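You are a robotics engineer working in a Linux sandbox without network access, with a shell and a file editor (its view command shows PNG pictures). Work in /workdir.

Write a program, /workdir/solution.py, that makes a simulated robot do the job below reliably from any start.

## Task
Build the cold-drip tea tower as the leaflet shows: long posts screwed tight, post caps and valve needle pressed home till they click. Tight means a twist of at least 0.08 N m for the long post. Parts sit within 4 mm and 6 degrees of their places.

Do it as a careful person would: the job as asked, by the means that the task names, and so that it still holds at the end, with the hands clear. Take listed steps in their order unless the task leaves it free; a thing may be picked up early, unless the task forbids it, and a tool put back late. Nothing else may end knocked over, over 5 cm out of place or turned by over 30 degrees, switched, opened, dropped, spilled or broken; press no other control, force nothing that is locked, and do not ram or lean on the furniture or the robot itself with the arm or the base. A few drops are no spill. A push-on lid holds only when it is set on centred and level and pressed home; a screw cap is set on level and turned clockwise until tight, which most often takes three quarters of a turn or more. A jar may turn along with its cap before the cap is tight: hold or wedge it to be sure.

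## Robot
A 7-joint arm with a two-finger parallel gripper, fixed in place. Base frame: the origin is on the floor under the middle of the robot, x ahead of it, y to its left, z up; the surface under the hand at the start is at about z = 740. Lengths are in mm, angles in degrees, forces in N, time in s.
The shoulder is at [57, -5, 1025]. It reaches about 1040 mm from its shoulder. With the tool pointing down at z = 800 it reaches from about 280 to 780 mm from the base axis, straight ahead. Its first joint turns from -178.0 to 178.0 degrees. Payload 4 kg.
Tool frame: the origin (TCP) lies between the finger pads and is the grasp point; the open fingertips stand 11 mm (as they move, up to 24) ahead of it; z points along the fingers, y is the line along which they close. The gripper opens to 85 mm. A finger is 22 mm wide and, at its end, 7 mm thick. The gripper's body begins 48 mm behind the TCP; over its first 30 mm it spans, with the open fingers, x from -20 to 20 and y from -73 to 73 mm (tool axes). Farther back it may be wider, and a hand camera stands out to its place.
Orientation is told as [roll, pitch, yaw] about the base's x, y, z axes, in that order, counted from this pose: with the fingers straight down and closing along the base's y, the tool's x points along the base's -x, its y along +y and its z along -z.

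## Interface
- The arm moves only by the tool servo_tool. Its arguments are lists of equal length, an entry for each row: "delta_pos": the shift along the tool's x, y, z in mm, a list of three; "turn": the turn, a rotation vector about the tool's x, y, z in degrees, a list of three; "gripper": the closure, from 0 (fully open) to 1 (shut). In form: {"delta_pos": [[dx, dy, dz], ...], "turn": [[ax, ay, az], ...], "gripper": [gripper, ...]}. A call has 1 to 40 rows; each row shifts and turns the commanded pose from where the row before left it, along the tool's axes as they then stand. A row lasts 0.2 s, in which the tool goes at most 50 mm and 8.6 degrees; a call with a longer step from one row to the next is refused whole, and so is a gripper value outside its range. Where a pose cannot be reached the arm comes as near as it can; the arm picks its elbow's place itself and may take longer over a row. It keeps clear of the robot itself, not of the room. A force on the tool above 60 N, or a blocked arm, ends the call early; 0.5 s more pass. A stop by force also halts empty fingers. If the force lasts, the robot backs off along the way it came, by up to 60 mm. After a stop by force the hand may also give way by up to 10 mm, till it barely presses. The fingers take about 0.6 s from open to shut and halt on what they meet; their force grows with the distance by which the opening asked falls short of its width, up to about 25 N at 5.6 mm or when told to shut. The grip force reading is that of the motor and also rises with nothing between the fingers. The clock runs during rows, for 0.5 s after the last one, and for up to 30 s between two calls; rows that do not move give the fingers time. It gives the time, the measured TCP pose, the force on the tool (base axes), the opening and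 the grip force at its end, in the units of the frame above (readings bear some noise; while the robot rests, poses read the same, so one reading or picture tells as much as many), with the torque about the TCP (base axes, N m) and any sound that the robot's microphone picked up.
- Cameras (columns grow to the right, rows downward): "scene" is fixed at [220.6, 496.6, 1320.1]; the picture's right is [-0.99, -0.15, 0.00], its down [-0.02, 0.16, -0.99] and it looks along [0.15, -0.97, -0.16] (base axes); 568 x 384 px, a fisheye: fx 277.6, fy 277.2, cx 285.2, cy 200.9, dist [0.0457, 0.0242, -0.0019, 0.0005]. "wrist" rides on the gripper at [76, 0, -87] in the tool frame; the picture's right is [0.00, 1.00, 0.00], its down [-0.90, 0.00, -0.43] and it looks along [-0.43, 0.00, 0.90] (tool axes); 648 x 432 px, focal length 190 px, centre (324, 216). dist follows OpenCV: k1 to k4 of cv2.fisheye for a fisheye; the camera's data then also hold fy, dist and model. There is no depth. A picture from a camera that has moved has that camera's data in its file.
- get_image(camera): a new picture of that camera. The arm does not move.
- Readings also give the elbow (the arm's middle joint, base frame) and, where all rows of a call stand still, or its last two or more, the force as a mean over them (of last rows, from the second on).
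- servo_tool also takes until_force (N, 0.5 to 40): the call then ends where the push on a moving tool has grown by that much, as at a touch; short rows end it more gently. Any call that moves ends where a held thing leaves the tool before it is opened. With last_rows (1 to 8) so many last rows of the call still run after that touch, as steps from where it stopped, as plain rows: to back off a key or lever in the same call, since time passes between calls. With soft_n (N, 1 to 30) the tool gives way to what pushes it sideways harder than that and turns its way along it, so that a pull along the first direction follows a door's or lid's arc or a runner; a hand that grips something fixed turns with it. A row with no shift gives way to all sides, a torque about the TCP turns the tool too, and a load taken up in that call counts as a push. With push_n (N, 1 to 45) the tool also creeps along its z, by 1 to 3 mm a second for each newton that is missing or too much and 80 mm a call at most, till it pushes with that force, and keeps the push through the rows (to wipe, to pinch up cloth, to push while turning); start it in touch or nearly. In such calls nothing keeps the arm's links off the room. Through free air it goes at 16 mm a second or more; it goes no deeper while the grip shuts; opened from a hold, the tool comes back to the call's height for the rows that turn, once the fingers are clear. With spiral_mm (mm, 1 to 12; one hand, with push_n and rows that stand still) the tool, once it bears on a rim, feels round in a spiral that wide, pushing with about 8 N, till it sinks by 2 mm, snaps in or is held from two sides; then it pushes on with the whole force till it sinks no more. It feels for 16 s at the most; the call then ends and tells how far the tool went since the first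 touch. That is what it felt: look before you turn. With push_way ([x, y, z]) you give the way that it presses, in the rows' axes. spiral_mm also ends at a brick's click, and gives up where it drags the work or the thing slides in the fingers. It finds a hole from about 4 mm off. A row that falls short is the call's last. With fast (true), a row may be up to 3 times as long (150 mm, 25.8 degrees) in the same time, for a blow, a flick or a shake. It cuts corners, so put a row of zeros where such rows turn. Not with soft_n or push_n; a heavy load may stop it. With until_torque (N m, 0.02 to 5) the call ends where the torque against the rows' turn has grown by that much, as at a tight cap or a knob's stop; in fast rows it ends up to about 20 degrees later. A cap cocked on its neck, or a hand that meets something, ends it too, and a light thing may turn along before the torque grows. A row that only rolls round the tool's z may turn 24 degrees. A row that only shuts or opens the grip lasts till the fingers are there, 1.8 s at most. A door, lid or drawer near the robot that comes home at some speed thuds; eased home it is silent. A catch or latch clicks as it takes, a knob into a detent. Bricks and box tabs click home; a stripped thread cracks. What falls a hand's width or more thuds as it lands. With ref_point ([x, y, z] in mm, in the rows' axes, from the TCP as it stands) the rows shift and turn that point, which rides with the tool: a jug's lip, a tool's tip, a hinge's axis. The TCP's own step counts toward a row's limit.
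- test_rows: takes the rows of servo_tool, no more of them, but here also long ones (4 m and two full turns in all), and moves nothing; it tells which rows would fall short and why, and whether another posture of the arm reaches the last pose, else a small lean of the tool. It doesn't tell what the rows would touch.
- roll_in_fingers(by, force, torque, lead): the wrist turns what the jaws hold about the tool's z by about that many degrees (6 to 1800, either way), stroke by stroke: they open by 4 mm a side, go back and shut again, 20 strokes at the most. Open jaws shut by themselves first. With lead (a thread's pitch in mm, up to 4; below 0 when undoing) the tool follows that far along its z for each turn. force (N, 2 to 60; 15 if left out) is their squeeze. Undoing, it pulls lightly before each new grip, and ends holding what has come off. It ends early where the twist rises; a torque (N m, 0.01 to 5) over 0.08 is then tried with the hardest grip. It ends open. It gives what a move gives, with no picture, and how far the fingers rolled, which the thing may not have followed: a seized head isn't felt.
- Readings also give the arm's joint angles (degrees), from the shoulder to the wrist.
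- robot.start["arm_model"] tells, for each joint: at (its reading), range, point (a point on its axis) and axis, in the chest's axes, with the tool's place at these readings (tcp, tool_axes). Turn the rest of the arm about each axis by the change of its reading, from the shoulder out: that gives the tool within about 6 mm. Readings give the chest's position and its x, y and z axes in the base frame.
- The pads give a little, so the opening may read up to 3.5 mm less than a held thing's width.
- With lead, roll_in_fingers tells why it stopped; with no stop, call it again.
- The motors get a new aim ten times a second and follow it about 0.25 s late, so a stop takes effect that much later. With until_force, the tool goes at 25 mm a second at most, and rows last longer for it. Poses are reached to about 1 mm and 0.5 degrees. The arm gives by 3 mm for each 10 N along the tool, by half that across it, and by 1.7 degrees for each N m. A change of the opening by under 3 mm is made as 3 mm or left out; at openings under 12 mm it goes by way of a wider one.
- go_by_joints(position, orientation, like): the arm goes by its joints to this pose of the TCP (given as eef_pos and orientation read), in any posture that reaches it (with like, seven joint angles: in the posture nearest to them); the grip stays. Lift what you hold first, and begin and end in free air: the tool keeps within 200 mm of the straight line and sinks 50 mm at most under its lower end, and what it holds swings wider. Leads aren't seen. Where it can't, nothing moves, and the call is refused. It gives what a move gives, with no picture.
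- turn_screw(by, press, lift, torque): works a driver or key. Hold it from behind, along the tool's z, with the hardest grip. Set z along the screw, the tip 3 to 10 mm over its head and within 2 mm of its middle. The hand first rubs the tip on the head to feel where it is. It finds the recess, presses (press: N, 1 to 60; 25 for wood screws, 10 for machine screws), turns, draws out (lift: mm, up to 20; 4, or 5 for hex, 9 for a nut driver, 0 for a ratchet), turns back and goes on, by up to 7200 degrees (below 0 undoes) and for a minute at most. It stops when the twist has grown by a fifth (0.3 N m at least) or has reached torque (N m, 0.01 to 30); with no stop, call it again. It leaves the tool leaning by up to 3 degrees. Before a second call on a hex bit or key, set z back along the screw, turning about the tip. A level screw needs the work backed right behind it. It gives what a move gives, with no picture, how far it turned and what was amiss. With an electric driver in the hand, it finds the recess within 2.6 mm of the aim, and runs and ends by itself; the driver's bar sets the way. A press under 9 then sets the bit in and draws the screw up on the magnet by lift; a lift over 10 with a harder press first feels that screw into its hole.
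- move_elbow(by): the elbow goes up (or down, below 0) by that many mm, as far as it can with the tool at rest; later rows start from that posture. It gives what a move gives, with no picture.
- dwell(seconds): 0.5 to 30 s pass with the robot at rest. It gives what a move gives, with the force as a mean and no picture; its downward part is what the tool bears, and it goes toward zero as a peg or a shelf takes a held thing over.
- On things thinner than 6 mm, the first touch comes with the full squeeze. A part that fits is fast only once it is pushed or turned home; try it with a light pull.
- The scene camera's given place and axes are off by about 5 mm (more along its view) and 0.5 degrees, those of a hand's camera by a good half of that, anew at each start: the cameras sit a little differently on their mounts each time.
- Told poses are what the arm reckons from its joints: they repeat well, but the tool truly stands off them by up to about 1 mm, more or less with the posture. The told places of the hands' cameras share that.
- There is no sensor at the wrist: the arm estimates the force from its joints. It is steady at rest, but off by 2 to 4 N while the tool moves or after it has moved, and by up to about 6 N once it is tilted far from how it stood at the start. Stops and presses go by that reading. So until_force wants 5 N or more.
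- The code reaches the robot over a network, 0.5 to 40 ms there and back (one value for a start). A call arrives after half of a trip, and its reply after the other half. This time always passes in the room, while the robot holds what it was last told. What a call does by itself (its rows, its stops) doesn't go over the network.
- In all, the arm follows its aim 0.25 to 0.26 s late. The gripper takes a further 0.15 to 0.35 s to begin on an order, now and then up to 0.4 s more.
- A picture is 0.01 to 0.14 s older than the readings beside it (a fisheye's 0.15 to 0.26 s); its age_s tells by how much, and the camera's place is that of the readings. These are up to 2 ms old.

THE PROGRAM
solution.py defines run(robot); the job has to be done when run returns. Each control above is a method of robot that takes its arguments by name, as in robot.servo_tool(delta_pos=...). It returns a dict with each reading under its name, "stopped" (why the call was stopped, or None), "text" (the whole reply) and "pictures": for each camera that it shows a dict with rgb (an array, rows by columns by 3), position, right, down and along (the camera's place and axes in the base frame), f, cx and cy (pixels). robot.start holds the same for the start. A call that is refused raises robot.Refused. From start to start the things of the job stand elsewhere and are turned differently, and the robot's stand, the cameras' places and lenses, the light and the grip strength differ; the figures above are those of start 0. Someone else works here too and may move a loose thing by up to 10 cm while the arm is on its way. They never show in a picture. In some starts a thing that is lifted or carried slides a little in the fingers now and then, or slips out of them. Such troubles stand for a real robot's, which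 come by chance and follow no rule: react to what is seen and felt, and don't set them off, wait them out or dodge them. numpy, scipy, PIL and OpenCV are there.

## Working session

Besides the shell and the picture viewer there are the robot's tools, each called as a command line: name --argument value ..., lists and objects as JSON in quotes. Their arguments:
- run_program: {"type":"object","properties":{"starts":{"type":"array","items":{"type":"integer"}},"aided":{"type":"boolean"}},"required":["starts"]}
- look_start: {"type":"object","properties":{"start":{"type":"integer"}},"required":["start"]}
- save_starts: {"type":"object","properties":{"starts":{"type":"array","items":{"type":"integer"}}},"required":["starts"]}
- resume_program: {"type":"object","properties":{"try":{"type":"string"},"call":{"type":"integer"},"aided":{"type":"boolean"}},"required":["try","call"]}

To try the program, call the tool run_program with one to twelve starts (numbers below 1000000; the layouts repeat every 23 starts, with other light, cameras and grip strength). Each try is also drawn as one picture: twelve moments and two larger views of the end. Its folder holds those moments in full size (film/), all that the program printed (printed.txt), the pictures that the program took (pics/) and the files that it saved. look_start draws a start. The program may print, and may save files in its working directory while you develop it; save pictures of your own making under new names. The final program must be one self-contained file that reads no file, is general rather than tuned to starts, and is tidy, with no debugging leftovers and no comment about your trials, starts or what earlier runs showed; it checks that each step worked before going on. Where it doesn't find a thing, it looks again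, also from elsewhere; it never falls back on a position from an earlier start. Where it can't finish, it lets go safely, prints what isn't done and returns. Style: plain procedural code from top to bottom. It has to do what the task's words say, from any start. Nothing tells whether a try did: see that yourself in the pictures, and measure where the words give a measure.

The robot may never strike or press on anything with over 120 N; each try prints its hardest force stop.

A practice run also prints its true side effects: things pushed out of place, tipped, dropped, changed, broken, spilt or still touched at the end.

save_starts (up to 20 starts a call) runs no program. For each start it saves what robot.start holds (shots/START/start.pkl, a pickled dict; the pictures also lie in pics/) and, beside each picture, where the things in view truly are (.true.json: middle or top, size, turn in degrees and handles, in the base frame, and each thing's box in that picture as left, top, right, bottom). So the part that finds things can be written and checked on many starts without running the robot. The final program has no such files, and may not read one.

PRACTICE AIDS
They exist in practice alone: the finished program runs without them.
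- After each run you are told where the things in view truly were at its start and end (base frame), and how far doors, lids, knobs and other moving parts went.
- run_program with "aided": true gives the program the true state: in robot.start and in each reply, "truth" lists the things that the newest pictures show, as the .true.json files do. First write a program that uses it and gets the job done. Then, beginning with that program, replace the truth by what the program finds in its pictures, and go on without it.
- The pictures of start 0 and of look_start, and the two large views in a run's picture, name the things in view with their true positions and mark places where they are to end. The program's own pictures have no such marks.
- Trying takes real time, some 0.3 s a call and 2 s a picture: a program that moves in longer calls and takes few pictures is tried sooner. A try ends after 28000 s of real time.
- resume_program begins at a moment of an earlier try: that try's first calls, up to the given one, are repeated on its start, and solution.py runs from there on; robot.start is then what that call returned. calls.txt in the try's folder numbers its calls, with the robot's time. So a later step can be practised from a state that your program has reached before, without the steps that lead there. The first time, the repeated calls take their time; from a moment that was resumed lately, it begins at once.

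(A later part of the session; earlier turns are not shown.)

```bash
cd /workdir && cat src/c_move.py src/d_find.py
```

```text
# ---------------------------------------------------------------- room for the arm

SHOULDER = np.array([60.0, 0.0, 1024.8])
UPPER_ARM, FOREARM, HAND = 420.8, 314.3, 309.5
DOWN = np.diag([1.0, -1.0, -1.0])
UNTURNED = np.diag([-1.0, 1.0, -1.0])
CORNERS = np.array([(x, y, z) for x in (-1, 1) for y in (-1, 1) for z in (-1, 1)])
MOUNT = pose_of([76.35, 0, -86.0], np.array([[0, 1, 0], [-0.9026, 0, -0.4305], [-0.4305, 0, 0.9026]]).T)


class Trouble(Exception):
    """A step did not go as planned."""


def bearing(point):
    return np.degrees(np.arctan2(point[1], point[0] - SHOULDER[0]))


def facing(point, turn=0.0, tilt=0.0):
    """The tool's axes over a point: turn 0 has the camera on the far side, tilt leans the fingers toward it."""
    return turn_by([0, 0, bearing(point) + turn]) @ DOWN @ turn_by([0, tilt, 0])


def arm_terms(tool):
    """A tool pose as bearing, radius, height, turn of the wrist and lean; these blend into smooth paths."""
    point = tool[:3, 3]
    rotation = turn_by([0, 0, -bearing(point)]) @ tool[:3, :3] @ DOWN
    lean = unit(np.cross(UP, rotation[:, 2])) * np.degrees(np.arccos(np.clip(rotation[2, 2], -1, 1)))
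    turn = yaw_of(turn_by(-lean) @ rotation)
    return np.r_[bearing(point), np.linalg.norm((point - SHOULDER)[:2]), point[2], turn, lean[:2]]


def tools_from(terms):
    terms = np.atleast_2d(terms)
    about = turn_by(terms[:, :1] * UP)
    tools = np.tile(np.eye(4), (len(terms), 1, 1))
    tools[:, :3, :3] = about @ turn_by(np.c_[terms[:, 4:], 0 * terms[:, 0]]) @ turn_by(terms[:, 3:4] * UP) @ DOWN
    tools[:, :3, 3] = about[:, :, 0] * terms[:, 1:2] + [SHOULDER[0], 0, 0] + terms[:, 2:3] * UP
    return tools


def arm_for(tools):
    """For each tool pose, with the elbow up: elbow, wrist, joint angles, and how much reach is to spare.

    Reach counts as used up also where the wrist gets nearly straight, since the arm then loses its sideways aim.
    """
    wrist = tools[:, :3, 3] - HAND * tools[:, :3, 2]
    x, y, z = (wrist - SHOULDER).T
    far = np.linalg.norm(wrist - SHOULDER, axis=1)
    upper = np.arctan2(np.hypot(x, y), z) - np.arccos(np.clip((UPPER_ARM ** 2 - FOREARM ** 2 + far ** 2) / (2 * far * UPPER_ARM), -1, 1))
    bend = np.arccos(np.clip((far ** 2 - UPPER_ARM ** 2 - FOREARM ** 2) / (2 * UPPER_ARM * FOREARM), -1, 1))
    forearm = Rotation.from_euler('ZY', np.c_[np.arctan2(y, x), upper + bend]).as_matrix()
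    hand = forearm.transpose(0, 2, 1) @ tools[:, :3, :3]
    joints = np.degrees(np.c_[np.arctan2(y, x), upper, 0 * x, bend, -np.arctan2(hand[:, 1, 2], hand[:, 0, 2]),
                              np.arccos(np.clip(hand[:, 2, 2], -1, 1)), np.arctan2(hand[:, 2, 1], hand[:, 2, 0])])
    straight = np.minimum(joints[:, 5] - 15, np.hypot(joints[:, 1], joints[:, 5]) - 30)
    spare = np.min([far - 255, 724 - far, 3 * (112 - joints[:, 5]), 3 * straight, 120 - abs(joints[:, 4]), 4 * (joints[:, 1] + 2)], axis=0)
    return SimpleNamespace(elbow=wrist - FOREARM * forearm[:, :, 2], wrist=wrist, joints=joints, spare=spare)


def box_points(low, high, gap):
    grid = np.stack(np.meshgrid(*[np.linspace(a, b, int((b - a) / gap) + 2) for a, b in zip(low, high)]), -1).reshape(-1, 3)
    return grid[(np.isclose(grid, low) | np.isclose(grid, high)).any(1)]


@cache
def shape_points(name, gap=8.0):
    points = []
    for piece in SHAPES[name]:
        for z in np.linspace(piece.z0, piece.z1, int((piece.z1 - piece.z0) / gap) + 2 if piece.r0 else 0):
            radius = np.interp(z, [piece.z0, piece.z1], [piece.r0, piece.r1])
            angle = np.linspace(0, 2 * np.pi, int(2 * np.pi * radius / gap) + 6, endpoint=False)
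            points.append(np.c_[piece.at + radius * np.c_[np.cos(angle), np.sin(angle)], z + 0 * angle])
    return np.concatenate(points)


@cache
def hand_points(opening, gap=9.0):
    """Points all over the hand and its camera, in the tool's frame."""
    boxes = list(gripper_boxes(opening)) + [((57, -17, -120), (102, 17, -79)), ((30, -9, -128), (70, 9, -97)),
                                            ((-61, -19, -122), (-28, 19, -79)), ((30, -47, -172), (85, 47, -140))]
    return np.concatenate([box_points(low, high, gap if high[2] > -85 else 1.6 * gap) for low, high in boxes])


def distance_to_shape(shape, points):
    x, y, z = np.moveaxis(points, -1, 0)
    nearest = np.full(z.shape, np.inf)
    for piece in shape:
        if piece.r0:
            radius = np.hypot(x - piece.at[0], y - piece.at[1])
            side = radius - np.interp(z, [piece.z0, piece.z1], [piece.r0, piece.r1])
            side = np.maximum(side, piece.bore - radius) if piece.bore else side
            height = np.maximum(piece.z0 - z, z - piece.z1)
            nearest = np.minimum(nearest, np.hypot(np.maximum(side, 0), np.maximum(height, 0)) + np.minimum(np.maximum(side, height), 0))
    return nearest


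def distance_to(thing, points):
    local = (points - thing.pose[:3, 3]) @ thing.pose[:3, :3]
    if thing.name not in SHAPES:
        beyond = abs(local) - thing.half_size
        return np.linalg.norm(np.maximum(beyond, 0), axis=-1) + np.minimum(beyond.max(-1), 0)
    return distance_to_shape(SHAPES[thing.name], local)


def bounds_of(thing):
    points = carried(thing.pose, shape_points(thing.name) if thing.name in SHAPES else CORNERS * thing.half_size)
    return points.min(0), points.max(0)


def room(tools, points, obstacles, enough=30.0):
    """The free room round the arm, and round the points that ride on the tool, at each of the tool's poses."""
    arm = arm_for(tools)
    ends = np.stack([np.tile(SHOULDER, (len(tools), 1)), arm.elbow, arm.wrist, tools[:, :3, 3] - 170 * tools[:, :3, 2]], 1)
    along = np.linspace(0, 1, 12)[:, None]
    clouds = [((1 - along) * ends[:, k, None] + along * ends[:, k + 1, None], thickness) for k, thickness in enumerate((65, 60, 47))]
    clouds.append((points @ tools[:, :3, :3].transpose(0, 2, 1) + tools[:, None, :3, 3], 0))
    bounds = np.array([bounds_of(thing) for thing in obstacles]).reshape(-1, 2, 3)
    free = np.full(len(tools), enough)
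    for cloud, thickness in clouds:
        axes = np.ascontiguousarray(cloud.reshape(-1, 3).T)
        lows, highs = bounds[:, 0] - enough - thickness, bounds[:, 1] + enough + thickness
        for k in np.flatnonzero(((lows < axes.max(1)) & (highs > axes.min(1))).all(1)):
            near = np.flatnonzero(((axes > lows[k, :, None]) & (axes < highs[k, :, None])).all(0))
            np.minimum.at(free, near // cloud.shape[1], distance_to(obstacles[k], axes[:, near].T) - thickness)
    return free


def missing():
    counts = {name: count - sum(thing.name == name for thing in state.things) for name, count in KIT.items()}
    return {name: count for name, count in counts.items() if count > 0}


def safe_height():
    """The height over which the hand clears all loose parts, also a missing one that stands on something."""
    return TABLE + max([112] + [height_of(name) + 35 for name in missing()])


def obstacles_but(*spared):
    return [thing for thing in state.things + state.fixtures
            if thing is not state.held and not any(thing is other for other in spared)]


def blend(first, last, step=25.0):
    """Tool poses on the way between two sets of arm terms, about a step apart."""
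    change = abs(last - first)
    length = max(np.linalg.norm([np.radians(change[0]) * max(first[1], last[1]), *change[1:3]]),
                 5.6 * (abs(last[0] + last[3] - first[0] - first[3]) + np.linalg.norm(change[4:])))
    return tools_from(np.linspace(first, last, int(length / step) + 2)[1:])


def raised(terms, height):
    """The terms at another height, drawn in or pushed out as far as the reach asks."""
    options = np.tile(terms, (61, 1))
    options[:, 1] += np.r_[0, np.outer(np.arange(5, 155, 5), [-1, 1]).ravel()]
    options[:, 2] = height
    return options[np.argmax(arm_for(tools_from(options)).spare > 0)]


def riding_points():
    """Points all over the hand and its load, in the tool's frame."""
    points = hand_points(state.opening, 14.0)
    return np.r_[points, carried(state.in_hand, shape_points(state.held.name, 12.0))] if state.held else points


def plan_route(start, goal):
    """Up, across and down, no higher than it takes to keep the hand and its load well clear."""
    points, obstacles = riding_points(), obstacles_but()
    ends = room(tools_from([start, goal]), points, obstacles)

    def clear(first, last, wanted):
        tools = blend(first, last)
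        return arm_for(tools).spare.min() > -8 and room(tools, points, obstacles).min() >= wanted

    for wanted in (25, 12, 4):
        stops = []
        for terms, free in zip((start, goal), ends):
            stops.append([terms] if free >= wanted else [])
            last = terms
            for height in np.arange(terms[2] + 30, 1280, 30):
                higher = raised(terms, height)
                if not clear(last, higher, min(wanted, free - 1.5)):
                    break
                last = higher
                stops[-1].append(higher)
        stops = [[terms for terms in side if carried(tools_from(terms)[0], points)[:, 2].min() > safe_height() - 4] for side in stops]
        pairs = [(a, b) for a in stops[0] for b in stops[1] if abs(a[2] - b[2]) <= 15 or a is stops[0][0] or b is stops[1][0]]
        for first, last in sorted(pairs, key=lambda pair: pair[0][2] + pair[1][2]):
            if clear(first, last, wanted):
                return [start, first, last, goal]
    raise Trouble('there is no clear way for the arm')


# ---------------------------------------------------------------- moving

def take(reply):
    state.reply = reply
    rotation = Rotation.from_euler('xyz', reply['orientation'], degrees=True).as_matrix() @ UNTURNED
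    state.tool = pose_of(reply['eef_pos'], rotation)
    state.opening = reply['gripper_width']
    state.clicks += any('heard' in line and 'snap' in line for line in reply['text'].splitlines())
    heard(reply)  # dev
    return reply


def held_pose():
    return state.tool @ state.in_hand


def let_go_of():
    part = state.held
    part.pose, state.held = held_pose(), None
    return part


def forget(thing):
    """Marks a thing as missing; the search for it will begin where it was last."""
    state.things = [other for other in state.things if other is not thing]
    state.last_seen = thing.pose


def check_hold(width):
    """Checks that the fingers still hold the part at the width that they had; a post may have slid down to its pin."""
    part = state.held
    if 'left the tool' in (state.reply['stopped'] or '') or state.opening < 3:
        forget(let_go_of())
        raise Trouble(f'the {part.name} slipped out of the fingers')
    if state.opening < width - 4:
        tips = carried(np.linalg.inv(state.in_hand), finger_reach(width) * UP)[2]
        slides = [piece.z0 + 2 - tips for piece in SHAPES[part.name] if piece.z0 > tips and 2 * piece.r0 < state.opening + 3]
        state.in_hand = state.in_hand @ pose_of(-min(slides, default=0) * UP)
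        note('NOTE slid to', state.opening)


def follow(tools, settle=0, **guard):
    """Takes the tool through the poses, one row each. Tells whether it got to the end without a stop."""
    tools = np.array([state.tool, *tools] + [tools[-1]] * settle)
    steps = np.linalg.inv(tools[:-1]) @ tools[1:]
    for first in range(0, len(steps), 40):
        rows, width = steps[first:first + 40], state.opening
        reply = take(state.robot.servo_tool(delta_pos=rows[:, :3, 3].tolist(), turn=turn_of(rows[:, :3, :3]).tolist(),
                                            gripper=[state.closure] * len(rows), **guard))
        if state.held:
            check_hold(width)
        if reply['stopped']:
            return False
    return True


def line_to(goal, step):
    shift, turn = goal[:3, 3] - state.tool[:3, 3], turn_of(goal[:3, :3] @ state.tool[:3, :3].T)
    count = int(max(np.linalg.norm(shift) / step, np.linalg.norm(turn) / min(8, step))) + 1
    return [pose_of(state.tool[:3, 3] + part * shift, turn_by(part * turn) @ state.tool[:3, :3])
            for part in np.linspace(0, 1, count + 1)[1:]]


def go_through(tools):
    """Moves through free air. A leaning tool makes the elbow swing aside, so it is then put up again now and then."""
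    rows = 7 if min(lean_of(tool) for tool in tools) < 150 else len(tools)
    for first in range(0, len(tools), rows):
        if not follow(tools[first:first + rows], settle=1):
            raise Trouble('the arm was stopped: ' + state.reply['stopped'])
        sunk = min(arm_for(state.tool[None]).elbow[0, 2] - 40, 1300) - state.reply['elbow'][2]
        if sunk > 50:
            take(state.robot.move_elbow(by=sunk))
            note('  elbow', sunk, arm_for(state.tool[None]).elbow[0] - state.reply['elbow'], state.reply['joint angles'])
    if np.linalg.norm((state.tool - tools[-1])[:3, 3]) > 20:
        raise Trouble('the arm fell short of its goal')


def move(goal, step=20.0):
    go_through(line_to(goal, step))


def move_by(shift, step=20.0):
    move(shifted(state.tool, shift), step)


def feel_to(goal, force=6.0, step=1.5):
    """Moves slowly toward the goal till the tool meets something. Tells whether it did."""
    return not follow(line_to(goal, step), until_force=force)


def travel(goal, opening=None):
    """Goes to the goal by a clear way, and there opens the fingers if asked."""
    start = arm_terms(state.tool)
    last_joint = state.reply['joint angles'][6]
    start[3] = last_joint + wrapped(start[3] - last_joint)
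    stops = plan_route(start, arm_terms(goal))
    tools = [tool for first, last in zip(stops, stops[1:]) if first is not last
             for tool in blend(first, last, 30.0 if state.held else 44.0)]
    go_through(tools)
    if opening:
        set_opening(opening)


def set_opening(opening):
    state.closure = float(np.clip(1 - opening / 85, 0, 1))
    follow([state.tool])


def look():
    """A picture from the wrist; the camera's place also tells the tool's more finely than the readings do."""
    view = view_of(state.robot.get_image(camera='wrist')['pictures']['wrist'], None, state.opening)
    view.tool = state.tool = view.told @ np.linalg.inv(MOUNT)
    return view


def box(name, pose, half_size):
    return SimpleNamespace(name=name, pose=pose, half_size=np.array(half_size, float))


def begin(robot):
    state.robot, state.mount, state.closure = robot, np.zeros(7), 0.0
    state.things, state.held, state.clicks, state.done = [], None, 0, 0
    state.first_views = []
    state.fixtures = [box('table', pose_of([600, 0, TABLE - 50]), [2000, 2000, 50])]
    take(robot.start)


def straighten_arm():
    """Brings the arm into the posture that all plans assume: elbow up and last joint in the middle of its range."""
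    move_by([0, 0, max(1050 - state.tool[2, 3], 0)])
    take(state.robot.move_elbow(by=300))
    goal = tools_from(raised(arm_terms(state.tool) * [1, 1, 1, 0, 0, 0], 1050))
    orientation = Rotation.from_matrix(goal[0, :3, :3] @ UNTURNED).as_euler('xyz', degrees=True)
< truncated lines 327-364 >
...e.table_hue, 2, 0)

        def over(value, width=0.03):
            return np.clip(0.5 + value / width, 0, 1)

        view.masks.update(
            table=over(0.04 - np.hypot(red, 0.8 * blue), 0.015) * over(light + 0.8, 0.2),
            wood=over(red - 0.06) * over(blue + 1.1 * red + 0.06) * over(-0.1 - light, 0.2),
            pale=over(red - 0.05) * over(-blue - 0.1) * over(blue + 0.6) * over(light + 0.7, 0.2) * over(-blue - red),
            brass=over(-blue - 0.55, 0.2) * over(red - 0.03) * over(-0.42 * blue - red + 0.05, 0.1),
            copper=over(red - 0.36, 0.1) * over(red + 0.5 * blue, 0.1),
            glass=over(-red - 0.035, 0.02) * over(red + 0.22) * over(blue + 0.01) * over(0.2 - blue) * over(light + 0.85, 0.2),
            grey=over(blue - 0.06) * over(0.01 - red) * over(light + 1.1, 0.2),
            green=over(-red - 0.22, 0.1) * over(0.05 - blue),
            black=over(-0.6 - light, 0.3) * over(0.1 - red) * over(blue + 0.08))
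        around = cv2.medianBlur(np.clip(160 + 80 * light, 0, 255).astype(np.uint8), 61) / 80 - 2
        mirrored = over(around - light - 0.14, 0.1) * over(0.12 - red, 0.06) * over(red + 0.12) * over(light + 1.5, 0.2)
        view.masks['any wood'] = np.maximum(view.masks['wood'], view.masks['pale'])
        view.masks['steel'] = np.maximum(view.masks['grey'], mirrored).astype(np.float32)
    return view.masks[material]


def material_of(name, fallen):
    """Upright steel looks grey; on its side it mirrors the table and only stands out as darker."""
    return 'steel' if fallen and name in ('filter', 'ice grid') else MATERIAL[name]


def open_pixels(view):
    """The pixels that the gripper does not cover."""
    if 'open' not in view.masks:
        height, width = view.image.shape[:2]
        rays = (plane(np.arange(0, height, 4), np.arange(0, width, 4), 0)[..., 1::-1] + 1.5 - view.centre) / view.f
        far = carried(view.camera, 400 * np.dstack([rays, np.ones(rays.shape[:2])]))
        free = ~behind_gripper(view, far.reshape(-1, 3)).reshape(rays.shape[:2])
        free = cv2.erode(free.astype(np.float32), np.ones((3, 3)), borderValue=1)
        view.masks['open'] = cv2.resize(free, (width, height), interpolation=cv2.INTER_NEAREST)
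    return view.masks['open']


def shown(view, points):
    return sample(open_pixels(view), project(view, points)) * (in_camera(view, points)[..., 2] > 20)


def material_at(views, material, points, doubt=0.05):
    """The share of the views that show the material at each point; near views count more."""
    total = weights = np.zeros(points.shape[:-1])
    for view in views:
        weight = shown(view, points) / (1 + (np.linalg.norm(points[..., :2] - view.camera[:2, 3], axis=-1) / 330) ** 4)
        total, weights = total + weight * sample(material_in(view, material), project(view, points)), weights + weight
    return total / (weights + doubt)


def bare_table(views, points):
    """Where the table shows on a grid of points; specks and prints of its colour do not count."""
    bare = cv2.morphologyEx((material_at(views, 'table', points) > 0.25).astype(np.uint8), cv2.MORPH_OPEN, np.ones((3, 3)))
    _, labels, sizes, _ = cv2.connectedComponentsWithStats(bare, connectivity=4)
    return (bare > 0) & (sizes[labels, cv2.CC_STAT_AREA] > 0.15 * bare.sum())


def table_edges(views):
    """The part of the table that the views show: nearest x, farthest x, rightmost y."""
    xs, ys = np.arange(100, 1250, 6.0), np.arange(-1000, 600, 6.0)
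    bare = cv2.morphologyEx(bare_table(views, plane(xs, ys, TABLE)).astype(np.uint8), cv2.MORPH_OPEN, np.ones((5, 5)))
    rows, columns = xs[bare.sum(1) > 15], ys[bare.sum(0) > 15]
    if not len(rows) or not len(columns):
        raise Trouble('the table is not in sight')
    return rows[0], rows[-1], columns[0]


def disc(radius):
    offsets = span(radius + CELL, CELL)
    return np.clip((radius - np.hypot(*np.meshgrid(offsets, offsets))) / CELL + 0.5, 0, 1).astype(np.float32)


def mean_over(image, kernel):
    return cv2.filter2D(image.astype(np.float32), -1, kernel / kernel.sum(), borderType=cv2.BORDER_CONSTANT)


def peaks(scores, xs, ys, apart, count, least):
    found, scores = [], scores.copy()
    while len(found) < count and scores.max() > least:
        row, column = np.unravel_index(scores.argmax(), scores.shape)
        found.append((xs[row], ys[column]))
        scores[np.hypot(xs[:, None] - xs[row], ys - ys[column]) < apart] = 0
    return found


def height_of(name):
    return max(piece.z1 for piece in SHAPES[name])


def radius_of(name):
    return max(piece.r0 for piece in SHAPES[name])


def middle_of(name, pose):
    return carried(pose, [0, 0, height_of(name) / 2])


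def sections(name):
    """A few heights at which a standing part shows well, with its radius there."""
    heights = {'base': [15], 'ring': [9], 'filter': [2], 'ice grid': [2], 'cap': [9], 'long post': [50, 90, 125],
               'short post': [35, 60], 'needle': [45, 75, 105]}.get(name, [22, 45, 65] if name in GLASSES else [12])
    return [(z, next(piece.r0 for piece in SHAPES[name] if piece.z0 <= z <= piece.z1)) for z in heights]


def resting(name, x, y, tilt, heading):
    """A part on the table with its middle over x, y and its top tilted toward the heading."""
    pose = standing(0, 0, 0, heading) @ pose_of(rotation=turn_by([0, tilt, 0]))
    lowest = carried(pose, shape_points(name, 2.0))[:, 2].min()
    return shifted(pose, [*(np.array([x, y]) - middle_of(name, pose)[:2]), TABLE - lowest])


def nearest_views(views, point, count):
    useful = [view for view in views if in_sight(view, point[None], border=12)[0]]
    return sorted(useful, key=lambda view: np.linalg.norm(view.camera[:3, 3] - point))[:count]


def body_points(name):
    """Points that show the part's material from any side."""
    points = []
    for z, radius in sections(name):
        angle = np.linspace(0, 2 * np.pi, 12, endpoint=False)
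        points.append(np.c_[0.68 * radius * np.cos(angle), 0.68 * radius * np.sin(angle), z + 0 * angle])
    return np.concatenate(points)


def silhouette(view, name, pose):
    mask = np.zeros(view.image.shape[:2], np.uint8)
    angle = np.linspace(0, 2 * np.pi, 24, endpoint=False)
    circle = np.c_[np.cos(angle), np.sin(angle)]
    for piece in SHAPES[name]:
        rims = carried(pose, np.r_[np.c_[piece.at + piece.r0 * circle, piece.z0 + 0 * angle],
                                   np.c_[piece.at + piece.r1 * circle, piece.z1 + 0 * angle]])
        if in_camera(view, rims)[:, 2].min() > 10:
            cv2.fillConvexPoly(mask, cv2.convexHull(np.round(16 * project(view, rims)).astype(np.int32)), 1, shift=4)
    return mask


def colour_match(views, name, pose, covers=()):
    """How much of the part's silhouette shows its material, how much of a band round it does, and how much of that is wood."""
    sums = np.zeros((3, 2))
    for view in views:
        free = open_pixels(view) > 0
        for cover in covers:
            if behind_shape(carried(pose, body_points(name)), view.camera[:3, 3], SHAPES[cover[0]], cover[1], 0).any():
                free &= silhouette(view, *cover) == 0
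        body = silhouette(view, name, pose)
        core, near, far = (cv2.erode(body, np.ones((3, 3))), *(cv2.dilate(body, np.ones((k, k))) for k in (3, 9)))
        own = material_of(name, lean_of(pose) > 20)
        for row, (material, region) in enumerate(((own, core > 0), (own, far > near), ('any wood', far > near))):
            values = material_in(view, material)[region & free]
            sums[row] += values.sum(), len(values)
    return sums[:, 0] / (sums[:, 1] + 10)


def likeness(views, name, pose, share, covers=()):
    """How like the part the pictures look at the pose, from 0 to 1; share tells of its outline.

    Glass and bare steel show weaker outlines, and glass loses its hue in front of wood.
    """
    inside, outside, wood = colour_match(views, name, pose, covers)
    faint = material_of(name, lean_of(pose) > 20) in ('glass', 'steel')
    due = max(0.3, 0.9 - wood) if name in GLASSES else 0.6
    return min(1.0, share * (1.5 if faint else 1)) * min(1.0, inside / due) * (1 - 0.8 * outside)


def turned_to_marks(views, name, pose, covers=()):
    """Turns the base or a ring about its axis till its three studs or holes lie on those in the pictures."""
    tries = [pose @ standing(0, 0, 0, yaw) for yaw in range(-60, 60, 12)]
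    return max((search(views, name + ' marks', pose, {5: span(6, 0.5)}, pose, covers) for pose in tries), key=lambda pair: pair[1])[0]


def settle(views, name, pose, reach, covers=()):
    """Fits a part that rests about at the pose. Gives the pose and how like the part it looks, from 0 to 1."""
    frame = pose_of(middle_of(name, pose))
    pose, _ = search(views, name, pose, {0: span(reach, 1.5), 1: span(reach, 1.5)}, frame, covers)
    on_side = 10 < lean_of(pose) < 170
    pose, share = fit(views, name, pose, np.array([3, 3, 0, 0, 0, 3 if on_side else 0]), frame, covers, (2, 1.5, 1))
    if name in ('base', 'ring'):
        pose = turned_to_marks(views, name, pose, covers)
        pose, share = fit(views, name, pose, np.array([2, 2, 0, 0, 0, 2]), covers=covers, windows=(1.5, 1))
    return pose, likeness(views, name, pose, share, covers)


def candidates(views, name, xs, ys, free, layers):
    """Poses in which the part may stand or lie, with how like the part each looks."""
    def layer(z):
        if (MATERIAL[name], z) not in layers:
            layers[MATERIAL[name], z] = material_at(views, MATERIAL[name], plane(xs, ys, z))
        return layers[MATERIAL[name], z]

    foot = RACK_FLOOR if name in RACKED else TABLE
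    scores = np.mean([1.6 * mean_over(layer(foot + z), disc(radius)) - mean_over(layer(foot + z), disc(1.25 * radius + 6))
                      for z, radius in sections(name)], 0)
    scores *= (scores >= cv2.dilate(scores, np.ones((3, 3)))) & free
    pale = material_at(views, 'pale', plane(xs, ys, RACK_TOP)) if name in RACKED + SPOUTED else None
    count = {'brass': 10, 'grey': 6, 'glass': 6, 'black': 8}.get(MATERIAL[name], KIT[name] + 2)
    on_rack = mean_over(pale, disc(24)) > 0.25 if name in RACKED else 1
    poses = [standing(x, y, foot) for x, y in peaks(scores * on_rack, xs, ys, max(1.2 * radius_of(name), 15), count, 0.2)]
    if name in SPOUTED:
        poses += [standing(x, y, HOLDER_FLOOR) for x, y in peaks(scores * (mean_over(pale, disc(60)) > 0.12), xs, ys, 30, 4, 0.05)]
    found = [settle(nearest_views(views, middle_of(name, pose), 4), name, pose, 9) for pose in poses]
    if name in SPOUTED:
        for x, y in peaks(mean_over(layer(TABLE + 28), disc(30)) * free, xs, ys, 28, 7, 0.55):
            near = nearest_views(views, np.array([x, y, TABLE + 28]), 4)
            tries = [search(near, name, resting(name, x, y, RESTS[name][1], yaw), {0: span(15, 3), 1: span(15, 3)}) for yaw in range(0, 360, 12)]
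            tries.sort(key=lambda pair: -pair[1] * colour_match(near, name, pair[0])[0] ** 2)
            for pose, _ in tries[:3]:
                pose, _ = search(near, name, pose, {0: span(3, 1.5), 1: span(3, 1.5), 5: span(8, 2)}, pose_of(middle_of(name, pose)))
                found.append(settle(near, name, pose, 0))
    return [SimpleNamespace(name=name, pose=pose, likeness=alike, built=False) for pose, alike in found]


def overlap(one, other):
    return min(distance_to(a, carried(b.pose, np.r_[body_points(b.name), [[0, 0, height_of(b.name) / 2]]])).min()
               for a, b in ((one, other), (other, one))) < 1


def find_parts(views, wanted, area, known=(), least=0.47, hints=None):
    """The best-looking set of parts in the area (x from, x to, y from, y to); wanted gives the count for each name.

    With a list of hints, which are poses worth a try, the parts may also have fallen.
    """
    xs, ys = np.arange(*area[:2], CELL), np.arange(*area[2:], CELL)
    points = plane(xs, ys, TABLE + 30)
    backs = [thing for thing in state.fixtures if thing.name in ('wall', 'leaflet')]
    gap = np.min([np.minimum(distance_to(thing, points), distance_to(thing, points + [0, 0, 130]) + 30) for thing in backs], 0)
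    layers, chosen = {}, []
    options = [option for name in wanted for option in candidates(views, name, xs, ys, gap > min(radius_of(name), 28), layers)]
    if hints is not None:
        options += [option for name in wanted for option in fallen_options(views, name, area, hints)]
    state.options = options  # dev
    for option in sorted(options, key=lambda option: -option.likeness):
        hinted = any(abs(option.pose - hint)[:3, 3].max() < 7 and option.pose[:3, 2] @ hint[:3, 2] > 0.98 for hint in hints or ())
        if (option.likeness > least and sum(part.name == option.name for part in chosen) < wanted[option.name]
                and not any(overlap(option, part) for part in [*chosen, *known] if not (hinted and part.built))
                and all(distance_to(thing, carried(option.pose, body_points(option.name))).min() > -12 for thing in backs)):
            chosen.append(option)
    return chosen


def find_leaflets(views, near, far, right):
    """The leaflets' stands, as slabs that lean back from where the bare table ends."""
    xs, ys = np.arange(near + 300, far, CELL), np.arange(right, 900, CELL)
    points = plane(xs, ys, TABLE + 4)
    taken = ~bare_table(views, points)
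    for thing in state.things:
        taken &= distance_to(thing, points) > 12
    taken = cv2.morphologyEx(taken.astype(np.uint8), cv2.MORPH_OPEN, np.ones((33, 33)), borderValue=0)
    slabs = []
    for first in range(0, len(ys), 15):
        rows = np.flatnonzero(taken[:, first:first + 15].any(1))
        if len(rows):
            pose = pose_of([xs[rows[0]], ys[first] + 21, TABLE], turn_by([0, 30, 0])) @ pose_of([60, 0, 155])
            slabs.append(box('leaflet', pose, [60, 23, 160]))
    return slabs


def find_other_things(views, area):
    """Whatever else covers the table, as boxes: the pale wooden rack and holder are low, the rest may be higher."""
    xs, ys = np.arange(*area[:2], CELL), np.arange(*area[2:], CELL)
    points = plane(xs, ys, TABLE + 10)
    pale = material_at(views, 'pale', points) > 0.4
    taken = ~bare_table(views, points) & (np.max([shown(view, points) for view in views], 0) > 0.5)
    for thing in state.things + state.fixtures[1:]:
        if thing.name not in RACKED:
            taken &= np.min([distance_to(thing, points + [0, 0, z]) for z in (0, 45, 200)], 0) > np.where(pale, 0, 14)
    count, labels = cv2.connectedComponents(cv2.morphologyEx(taken.astype(np.uint8), cv2.MORPH_OPEN, disc(13).round().astype(np.uint8)))
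    boxes = []
    for label in range(1, count):
        middle, size, yaw = cv2.minAreaRect(points[labels == label][:, :2].astype(np.float32))
        if max(size) > 80:
            height = 30 if pale[labels == label].mean() > 0.5 else 80
            boxes.append(box('other', standing(*middle, TABLE + height / 2, yaw), [size[0] / 2, size[1] / 2, height / 2]))
    return boxes
```

```bash
cd /workdir && tail -n 8 src/c_move.py && head -n 40 src/d_find.py && cat src/d_more.py src/e_look.py
```

```text
def straighten_arm():
    """Brings the arm into the posture that all plans assume: elbow up and last joint in the middle of its range."""
    move_by([0, 0, max(1050 - state.tool[2, 3], 0)])
    take(state.robot.move_elbow(by=300))
    goal = tools_from(raised(arm_terms(state.tool) * [1, 1, 1, 0, 0, 0], 1050))
    orientation = Rotation.from_matrix(goal[0, :3, :3] @ UNTURNED).as_euler('xyz', degrees=True)
    take(state.robot.go_by_joints(position=goal[0, :3, 3].tolist(), orientation=orientation.tolist(), like=arm_for(goal).joints[0].tolist()))


# ---------------------------------------------------------------- finding things

KIT = {'base': 1, 'ring': 2, 'long post': 3, 'short post': 3, 'needle': 1, 'carafe': 1, 'leaf glass': 1,
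       'water glass': 1, 'funnel': 1, 'spreader': 1, 'lid': 1, 'filter': 1, 'ice grid': 1, 'cap': 3}
MATERIAL = {'base': 'wood', 'ring': 'wood', 'lid': 'wood', 'long post': 'brass', 'short post': 'brass',
            'needle': 'copper', 'carafe': 'glass', 'leaf glass': 'glass', 'water glass': 'glass',
            'funnel': 'grey', 'filter': 'grey', 'ice grid': 'grey', 'spreader': 'green', 'cap': 'black'}
# The tilts at which a part can rest on the table.
RESTS = {'ring': (0,), 'long post': (0, 90), 'short post': (0, 90), 'needle': (90,), 'cap': (0, 90, 125, 180),
         'carafe': (0, 90, 106.6, 180), 'leaf glass': (0, 83.7, 180), 'water glass': (0, 90, 180), 'funnel': (0, 180),
         'spreader': (0, 180), 'lid': (0, 180), 'filter': (0, 104), 'ice grid': (0, 106)}
CELL = 3.0


def hues(image):
    """Red and blue against green, and brightness, all as logarithms."""
    logs = np.log(cv2.GaussianBlur(image, (0, 0), 0.7) + 4)
    return np.stack([logs[..., 0] - logs[..., 1], logs[..., 2] - logs[..., 1], logs.mean(-1)], -1)


def plane(xs, ys, z):
    return np.stack([*np.meshgrid(xs, ys, indexing='ij'), np.full((len(xs), len(ys)), z)], -1)


def table_hue(view):
    points = plane(np.arange(350, 850, 8), np.arange(-450, 450, 8), TABLE).reshape(-1, 3)
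    found = sample(hues(view.image), project(view, points[in_sight(view, points)])[None])[0]
    alike = np.linalg.norm((found[::20, None] - found[None]) * [1, 1, 0.1], axis=2) < 0.03
    return np.median(found[alike[alike.sum(1).argmax()]], 0)


def material_in(view, material):
    """For each pixel, how much it looks like the material, from 0 to 1."""
    if material not in view.masks:
        red, blue, light = np.moveaxis(hues(view.image) - state.table_hue, 2, 0)

        def over(value, width=0.03):
            return np.clip(0.5 + value / width, 0, 1)


# ---------------------------------------------------------------- finding a part that has fallen

def solid_points(name, grown, count):
    """Points spread over the part's surface after it is grown or shrunk, relative to its middle."""
    solid = [segment(piece.z0, piece.z1, piece.r0, piece.r1, piece.bore * (name == 'ring')) for piece in SHAPES[name]]
    reach = np.array([radius_of(name), radius_of(name), height_of(name) / 2]) + 8
    points = np.random.default_rng(0).uniform(-reach, reach, (60000, 3))
    distance = distance_to_shape(solid, points + [0, 0, height_of(name) / 2])
    return points[np.argsort(abs(distance - grown))[:count]]


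def without_parts(view, parts):
    """The view with the parts' pixels shut out."""
    free = open_pixels(view).copy()
    for part in parts:
        free[cv2.dilate(silhouette(view, part.name, part.pose), np.ones((4, 4))) > 0] = 0
    material_in(view, 'table')
    return SimpleNamespace(**{**vars(view), 'masks': {**view.masks, 'open': free}})


def stray_material(views, name, area):
    """How much each cell of the space over the area shows the part's material where no known part accounts for it.

    Gives the place of the first cell and the cells' values.
    """
    tops = [bounds_of(part)[1][2] + 40 for part in state.things if part.built and area[3] - area[2] < 600]
    heights = np.arange(TABLE - 6, max([TABLE + max(height_of(name) + 30, 90)] + tops), CELL)
    alike = [thing for thing in state.things if MATERIAL[thing.name] == MATERIAL[name] or MATERIAL[name] == 'grey' and thing.name not in RACKED]
    unexplained = [without_parts(view, alike) for view in views]
    xs, ys = np.arange(*area[:2], CELL), np.arange(*area[2:], CELL)
    values = np.stack([material_at(unexplained, material_of(name, True), plane(xs, ys, z), 0.5) * (z > TABLE) for z in heights], -1)
    return np.array([xs[0], ys[0], heights[0]]), np.pad(values[1:-1, 1:-1, 1:-1], 1)


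def climb(scores_of, pose, middle, reach, turn):
    """Improves a pose by ever smaller random moves about the part's middle. Gives it with its score."""
    random = np.random.default_rng(0)
    for shrink in 0.72 ** np.arange(7):
        steps = np.r_[np.zeros((1, 6)), random.normal(size=(120, 6)) * shrink * [reach, reach, reach, turn, turn, 0]]
        moves = moves_in(pose @ pose_of(middle), steps)
        scores = scores_of(pose, moves)
        pose = moves[scores.argmax()] @ pose
    return pose, float(scores.max())


def rough_poses(views, name, area, count):
    """The poses, at any tilt, in which the part best fills the stray material."""
    corner, values = stray_material(views, name, area)
    middle = height_of(name) / 2 * UP
    inner, outer = solid_points(name, -2.0, 70) + middle, solid_points(name, 5.0, 70) + middle
    probes, weights = np.r_[inner, outer], np.r_[np.ones(70), np.full(70, -0.8)] / 70

    def filling(pose, moves):
        poses = moves @ pose
        cells = np.round((probes @ poses[:, :3, :3].transpose(0, 2, 1) + poses[:, None, :3, 3] - corner) / CELL).astype(int)
        return values[tuple(np.moveaxis(np.clip(cells, 0, np.array(values.shape) - 1), -1, 0))] @ weights

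    spots = corner + CELL * np.argwhere(values > 0.5)
    for thing in state.fixtures[1:]:
        spots = spots[distance_to(thing, spots) > (0 if thing.name == 'leaflet' else -40)]
    if not len(spots):
        return []
    random = np.random.default_rng(0)
    poses = np.tile(np.eye(4), (40000, 1, 1))
    poses[:, :3, :3] = Rotation.from_quat(random.normal(size=(len(poses), 4))).as_matrix()
    poses[:, :3, 3] = random.choice(spots, len(poses)) - (poses[:, :3, :3] @ random.choice(inner, len(poses))[..., None])[..., 0]
    turn = np.degrees(5 / max(radius_of(name), height_of(name) / 2))
    found = [climb(filling, pose, middle, 4, turn) for pose in distinct(name, poses[np.argsort(-filling(np.eye(4), poses))[:1500]], 30)]
    found.sort(key=lambda pair: -pair[1])
    state.rough = found  # dev
    best = distinct(name, [pose for pose, score in found if score > max(0.1, 0.5 * found[0][1])], count)
    flipped = [pose @ pose_of(2 * middle, turn_by([180, 0, 0])) for pose in best]
    if name == 'ring':
        return [pose for pose in best + flipped if lean_of(pose) < 90]
    slides = pose_of() + np.outer(span(30, 2), np.eye(16)[11]).reshape(-1, 4, 4)
    return best + [(pose @ slides)[filling(np.eye(4), pose @ slides).argmax()] if radius_of(name) < 10 else pose for pose in flipped]


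def distinct(name, poses, count):
    """The first poses that differ clearly from each other."""
    kept = []
    for pose in poses:
        if len(kept) < count and not any(abs(pose[:3, 2] @ other[:3, 2]) > 0.96 and np.linalg.norm(middle_of(name, pose) - middle_of(name, other)) < 12
                                         for other in kept):
            kept.append(pose)
    return kept


def heading_of(pose):
    return np.degrees(np.arctan2(pose[1, 2], pose[0, 2]))


def footing(name, pose):
    """How likely it is, from 0 to 1, that a part stays at a pose that is no rest on the table."""
    points = carried(pose, shape_points(name, 4.0))
    over_table = points[:, 2].min() - TABLE
    props = [thing for thing in obstacles_but(state.fixtures[0]) if over_table < 8 or thing.name not in ('wall', 'leaflet')]
    gap = min(max(distance_to(thing, points).min(), -np.inf if thing.name in KIT else 0) for thing in props)
    unpropped = np.interp(over_table, [40, 90], [0.72, 0.2])
    return np.interp(gap, [-10, -4, 3, 10], [0.5, 0.93, 0.93, unpropped]) * np.interp(over_table, [-10, -2], [0.3, 1])


def fit_freely(views, name, pose):
    """Fits a part at any tilt; if it then rests on the table, it is set there exactly. Gives its pose and likeness."""
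    frame, covers = pose @ pose_of(height_of(name) / 2 * UP), covers_near(middle_of(name, pose), 200)
    if name == 'ring':
        pose = turned_to_marks(views, name, fit(views, name, pose, [5, 5, 5, 10, 10, 0], frame, covers, (4, 4, 3, 2))[0], covers)
    pose, share = fit(views, name, pose, [3, 3, 3, 5, 5, 2 * (name == 'ring')], frame, covers, (3, 2, 1.5, 1, 1))
    options = [(pose, likeness(views, name, pose, share, covers) * footing(name, pose))]
    x, y, z = middle_of(name, pose)
    for tilt in RESTS[name]:
        flat = resting(name, x, y, tilt, heading_of(pose))
        if abs(tilt - lean_of(pose)) < 15 and abs(middle_of(name, flat)[2] - z) < 8:
            options.append(settle(views, name, flat, 1.5, covers))
    pose, alike = max(options, key=lambda pair: pair[1])
    if name not in GLASSES:  # what showed this colour from the beginning is something else
        alike *= np.interp(colour_match(nearest_views(state.first_views, middle_of(name, pose), 4), name, pose)[0], [0.35, 0.65], [1, 0.4])
    if name in RACKED:  # the outline of a rod says little of where it ends
        ends = carried(pose, np.outer([6, height_of(name) - 10], UP))
        alike *= 0.5 + min(0.5, material_at(views, MATERIAL[name], ends[None]).min())
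    return pose, alike


def fallen_options(views, name, area, hints):
    """Poses in which a fallen part may rest, on the table or on other things, with how like the part each looks."""
    middle, size = height_of(name) / 2 * UP, max(radius_of(name), height_of(name) / 2)
    starts = [(pose, 1.0) for pose in hints]
    for pose in rough_poses(views, name, area, 6):
        near, covers = nearest_views(views, middle_of(name, pose), 4), covers_near(middle_of(name, pose), 200)
        starts.append(climb(lambda at, moves: outline_scores(near, name, at, moves, covers), pose, middle, 2, np.degrees(3 / size)))
        for tilt in RESTS[name]:
            if abs(tilt - lean_of(pose)) < 35 or size < 15 or size == radius_of(name):
                flat = resting(name, *middle_of(name, pose)[:2], tilt, heading_of(pose))
                ranges = {0: span(7.5, 2.5), 1: span(7.5, 2.5), 2: [0, 8, 15, 24, 30],
                          5: np.degrees(span(5 * (0 < tilt < 180), 2.5) / size)}
                starts.append(search(near, name, flat, ranges, pose_of(middle_of(name, flat)), covers))
    fits = [fit_freely(nearest_views(views, middle_of(name, pose), 4), name, pose) for pose, _ in sorted(starts, key=lambda pair: -pair[1])[:20]]
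    return [SimpleNamespace(name=name, pose=pose, likeness=alike, built=False) for pose, alike in fits]


# ---------------------------------------------------------------- looking round

def look_over(point, turn=0.0, tilt=0.0):
    """A picture with the tool at the point, or as near to it as the arm has room; None where it has none."""
    wish = arm_terms(pose_of(point, facing(point, turn, tilt)))
    changes = np.array([(side, out, up, 0, 0, lean) for side in (0, 8, -8, 16) for out in (0, -50, 50, -100, 100, -180)
                        for up in (0, 50, 100, 160, 230) for lean in (0, -15, -30)])
    changes = changes[np.argsort(np.linalg.norm(changes * [9, 1, 0.7, 0, 0, 3], axis=1))]
    tools, points = tools_from(wish + changes), np.r_[riding_points(), hand_points(85, 14.0)]
    for tool in tools[arm_for(tools).spare > 0]:
        if room(tool[None], points, obstacles_but())[0] >= 26 and carried(tool, points)[:, 2].min() > safe_height() - 2:
            travel(tool, 85 if not state.held and state.opening < 80 else None)
            return look()
    return None


def taken(views):
    views = [view for view in views if view]
    if not views:
        raise Trouble('there is no room to look from')
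    return views


def look_down(x, y, tilt=0.0, z=960.0):
    return look_over([x, y, z], -bearing([x, y]), tilt)


def sweep():
    """Pictures of the whole table, in three rows."""
    right = state.area[2] + 185
    rows = ((390, 0, np.linspace(right, 280, 4)), (490, 14, np.linspace(500, right + 40, 5)), (650, 22, np.linspace(right + 20, 260, 4)))
    return taken(look_down(x, y, tilt) for x, tilt, ys in rows for y in ys)


def mark_edges(views):
    """Takes the table's far and right edges for walls, since the room's walls may stand right behind them."""
    near, far, right = table_edges(views)
    state.area = (near, far, right, 700)
    state.fixtures[1:] = [box('wall', pose_of([600, right - 505, 1000]), [2000, 500, 1000]),
                          box('wall', pose_of([far + 505, 0, 1000]), [500, 2000, 1000])]


def area_round(point, reach):
    near, far, right, left = state.area
    return max(near, point[0] - reach), min(far, point[0] + reach), max(right, point[1] - reach), min(left, point[1] + reach)


def look_round(point, out=45.0, over=120.0):
    """Pictures of a place from four sides."""
    height = max(point[2] + over, safe_height() + 18)
    turns = np.array([-135, -45, 45, 135]) * (1 if arm_terms(state.tool)[3] < 0 else -1)
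    return taken(look_over([*(point + out * facing(point, turn)[:, 0])[:2], height], turn) for turn in turns)


def find_missing(views, area, hints=()):
    """Looks for the parts that have no known place; whatever might be one gets a closer look from all sides."""
    guesses = find_parts(views, {name: count + 2 for name, count in missing().items()}, area, state.things, 0.13, hints)
    for guess in guesses:
        if guess.name in missing():
            middle = middle_of(guess.name, guess.pose)
            views = look_round(middle)
            record(guess, views)  # dev
            state.things += find_parts(views, missing(), area_round(middle, 110), state.things, 0.42, [guess.pose])


def find_everywhere():
    """Goes over the table, and once more from other places, till no part is missing."""
    near, far, right, _ = state.area
    if missing():
        find_missing(sweep(), state.area)
    for x in (near + 150, near + 400):
        for y in np.linspace(right + 150, 450, 4):
            if missing():
                find_missing(look_round(np.array([x, y, TABLE]), 70, 200), area_round([x, y], 230))
    if missing():
        raise Trouble('not found: ' + ', '.join(missing()))


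def survey():
    """Finds the table's edges, the camera's true mount, all parts and whatever else is in the way."""
    views = taken([look_down(390, -200, 14), look_down(560, -200, 22)])
    state.table_hue = table_hue(views[0])
    mark_edges(views)
    views += sweep()
    mark_edges(views)
    wooden = find_parts(views, {'base': 1, 'ring': 2}, state.area, least=0.15)
    if not wooden:
        raise Trouble('not found: base, ring')
    calibrate(views, [(part.name, part.pose) for part in wooden], 0.01)
    state.things = find_parts(views, {'base': 1, 'ring': 2}, state.area)
    state.fixtures += find_leaflets(views, *state.area[:3])
    state.things += find_parts(views, missing(), state.area, state.things)
    state.fixtures += find_other_things(views, state.area)
    if 'base' in missing():
        find_everywhere()
    base = state.base = next(thing for thing in state.things if thing.name == 'base')
    close = look_round(base.pose[:3, 3], 0)
    note('mount', state.mount)
    (base.pose,), miss = calibrate(close + nearest_views(views, base.pose[:3, 3], 4), [('base', base.pose)], 3.0)
    note('mount', state.mount, miss, 'area', state.area, 'base', P6(base.pose))
    base.built = True
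    for view in views:
        correct_camera(view)
    for thing in state.things:
        if not thing.built:
            thing.pose, _ = settle(nearest_views(views, middle_of(thing.name, thing.pose), 4), thing.name, thing.pose, 6)
    note('parts', [(thing.name, round(float(thing.likeness), 2)) for thing in state.things if thing.likeness < 0.6], missing())
    if missing():
        find_missing(views, state.area)
        find_everywhere()
    state.first_views = [without_parts(view, state.things) for view in views]


def covers_near(point, reach=260.0):
    """The parts round a point that one cannot see through."""
    covers = [(thing.name, thing.pose) for thing in state.things if thing is not state.held
              and thing.name not in GLASSES and np.linalg.norm((thing.pose[:3, 3] - point)[:2]) < reach]
    return covers + ([(state.held.name, state.tool @ state.in_hand)] if state.held else [])


def covers_of(thing):
    return [cover for cover in covers_near(thing.pose[:3, 3], 200) if cover[1] is not thing.pose]


def find_again(seat):
    """Looks for the parts that are no longer where they were: first round that place, then everywhere."""
    count = len(state.things)  # dev
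    below = np.array([*state.last_seen[:2, 3], TABLE])
    find_missing(look_round(below, 70, 200), area_round(below, 260), [state.last_seen, seat])
    find_everywhere()
    note('found again', [(thing.name, middle_of(thing.name, thing.pose).round(), round(lean_of(thing.pose)), round(heading_of(thing.pose)), round(float(thing.likeness), 2)) for thing in state.things[count:]])


def gone_from(view, point):
    """The loose parts round a point that the picture should show and does not."""
    gone = []
    for thing in state.things:
        if not thing.built and thing is not state.held and np.linalg.norm((thing.pose[:3, 3] - point)[:2]) < 200:
            covers = covers_of(thing)
            if in_sight(view, carried(thing.pose, body_points(thing.name)), covers, 15).mean() > 0.8:
                alike = settle([view], thing.name, thing.pose, 3, covers)[1]
                if alike < 0.45: note('  faint', thing.name, alike)  # dev
                if alike < 0.25:
                    gone.append(thing)
    return gone
```

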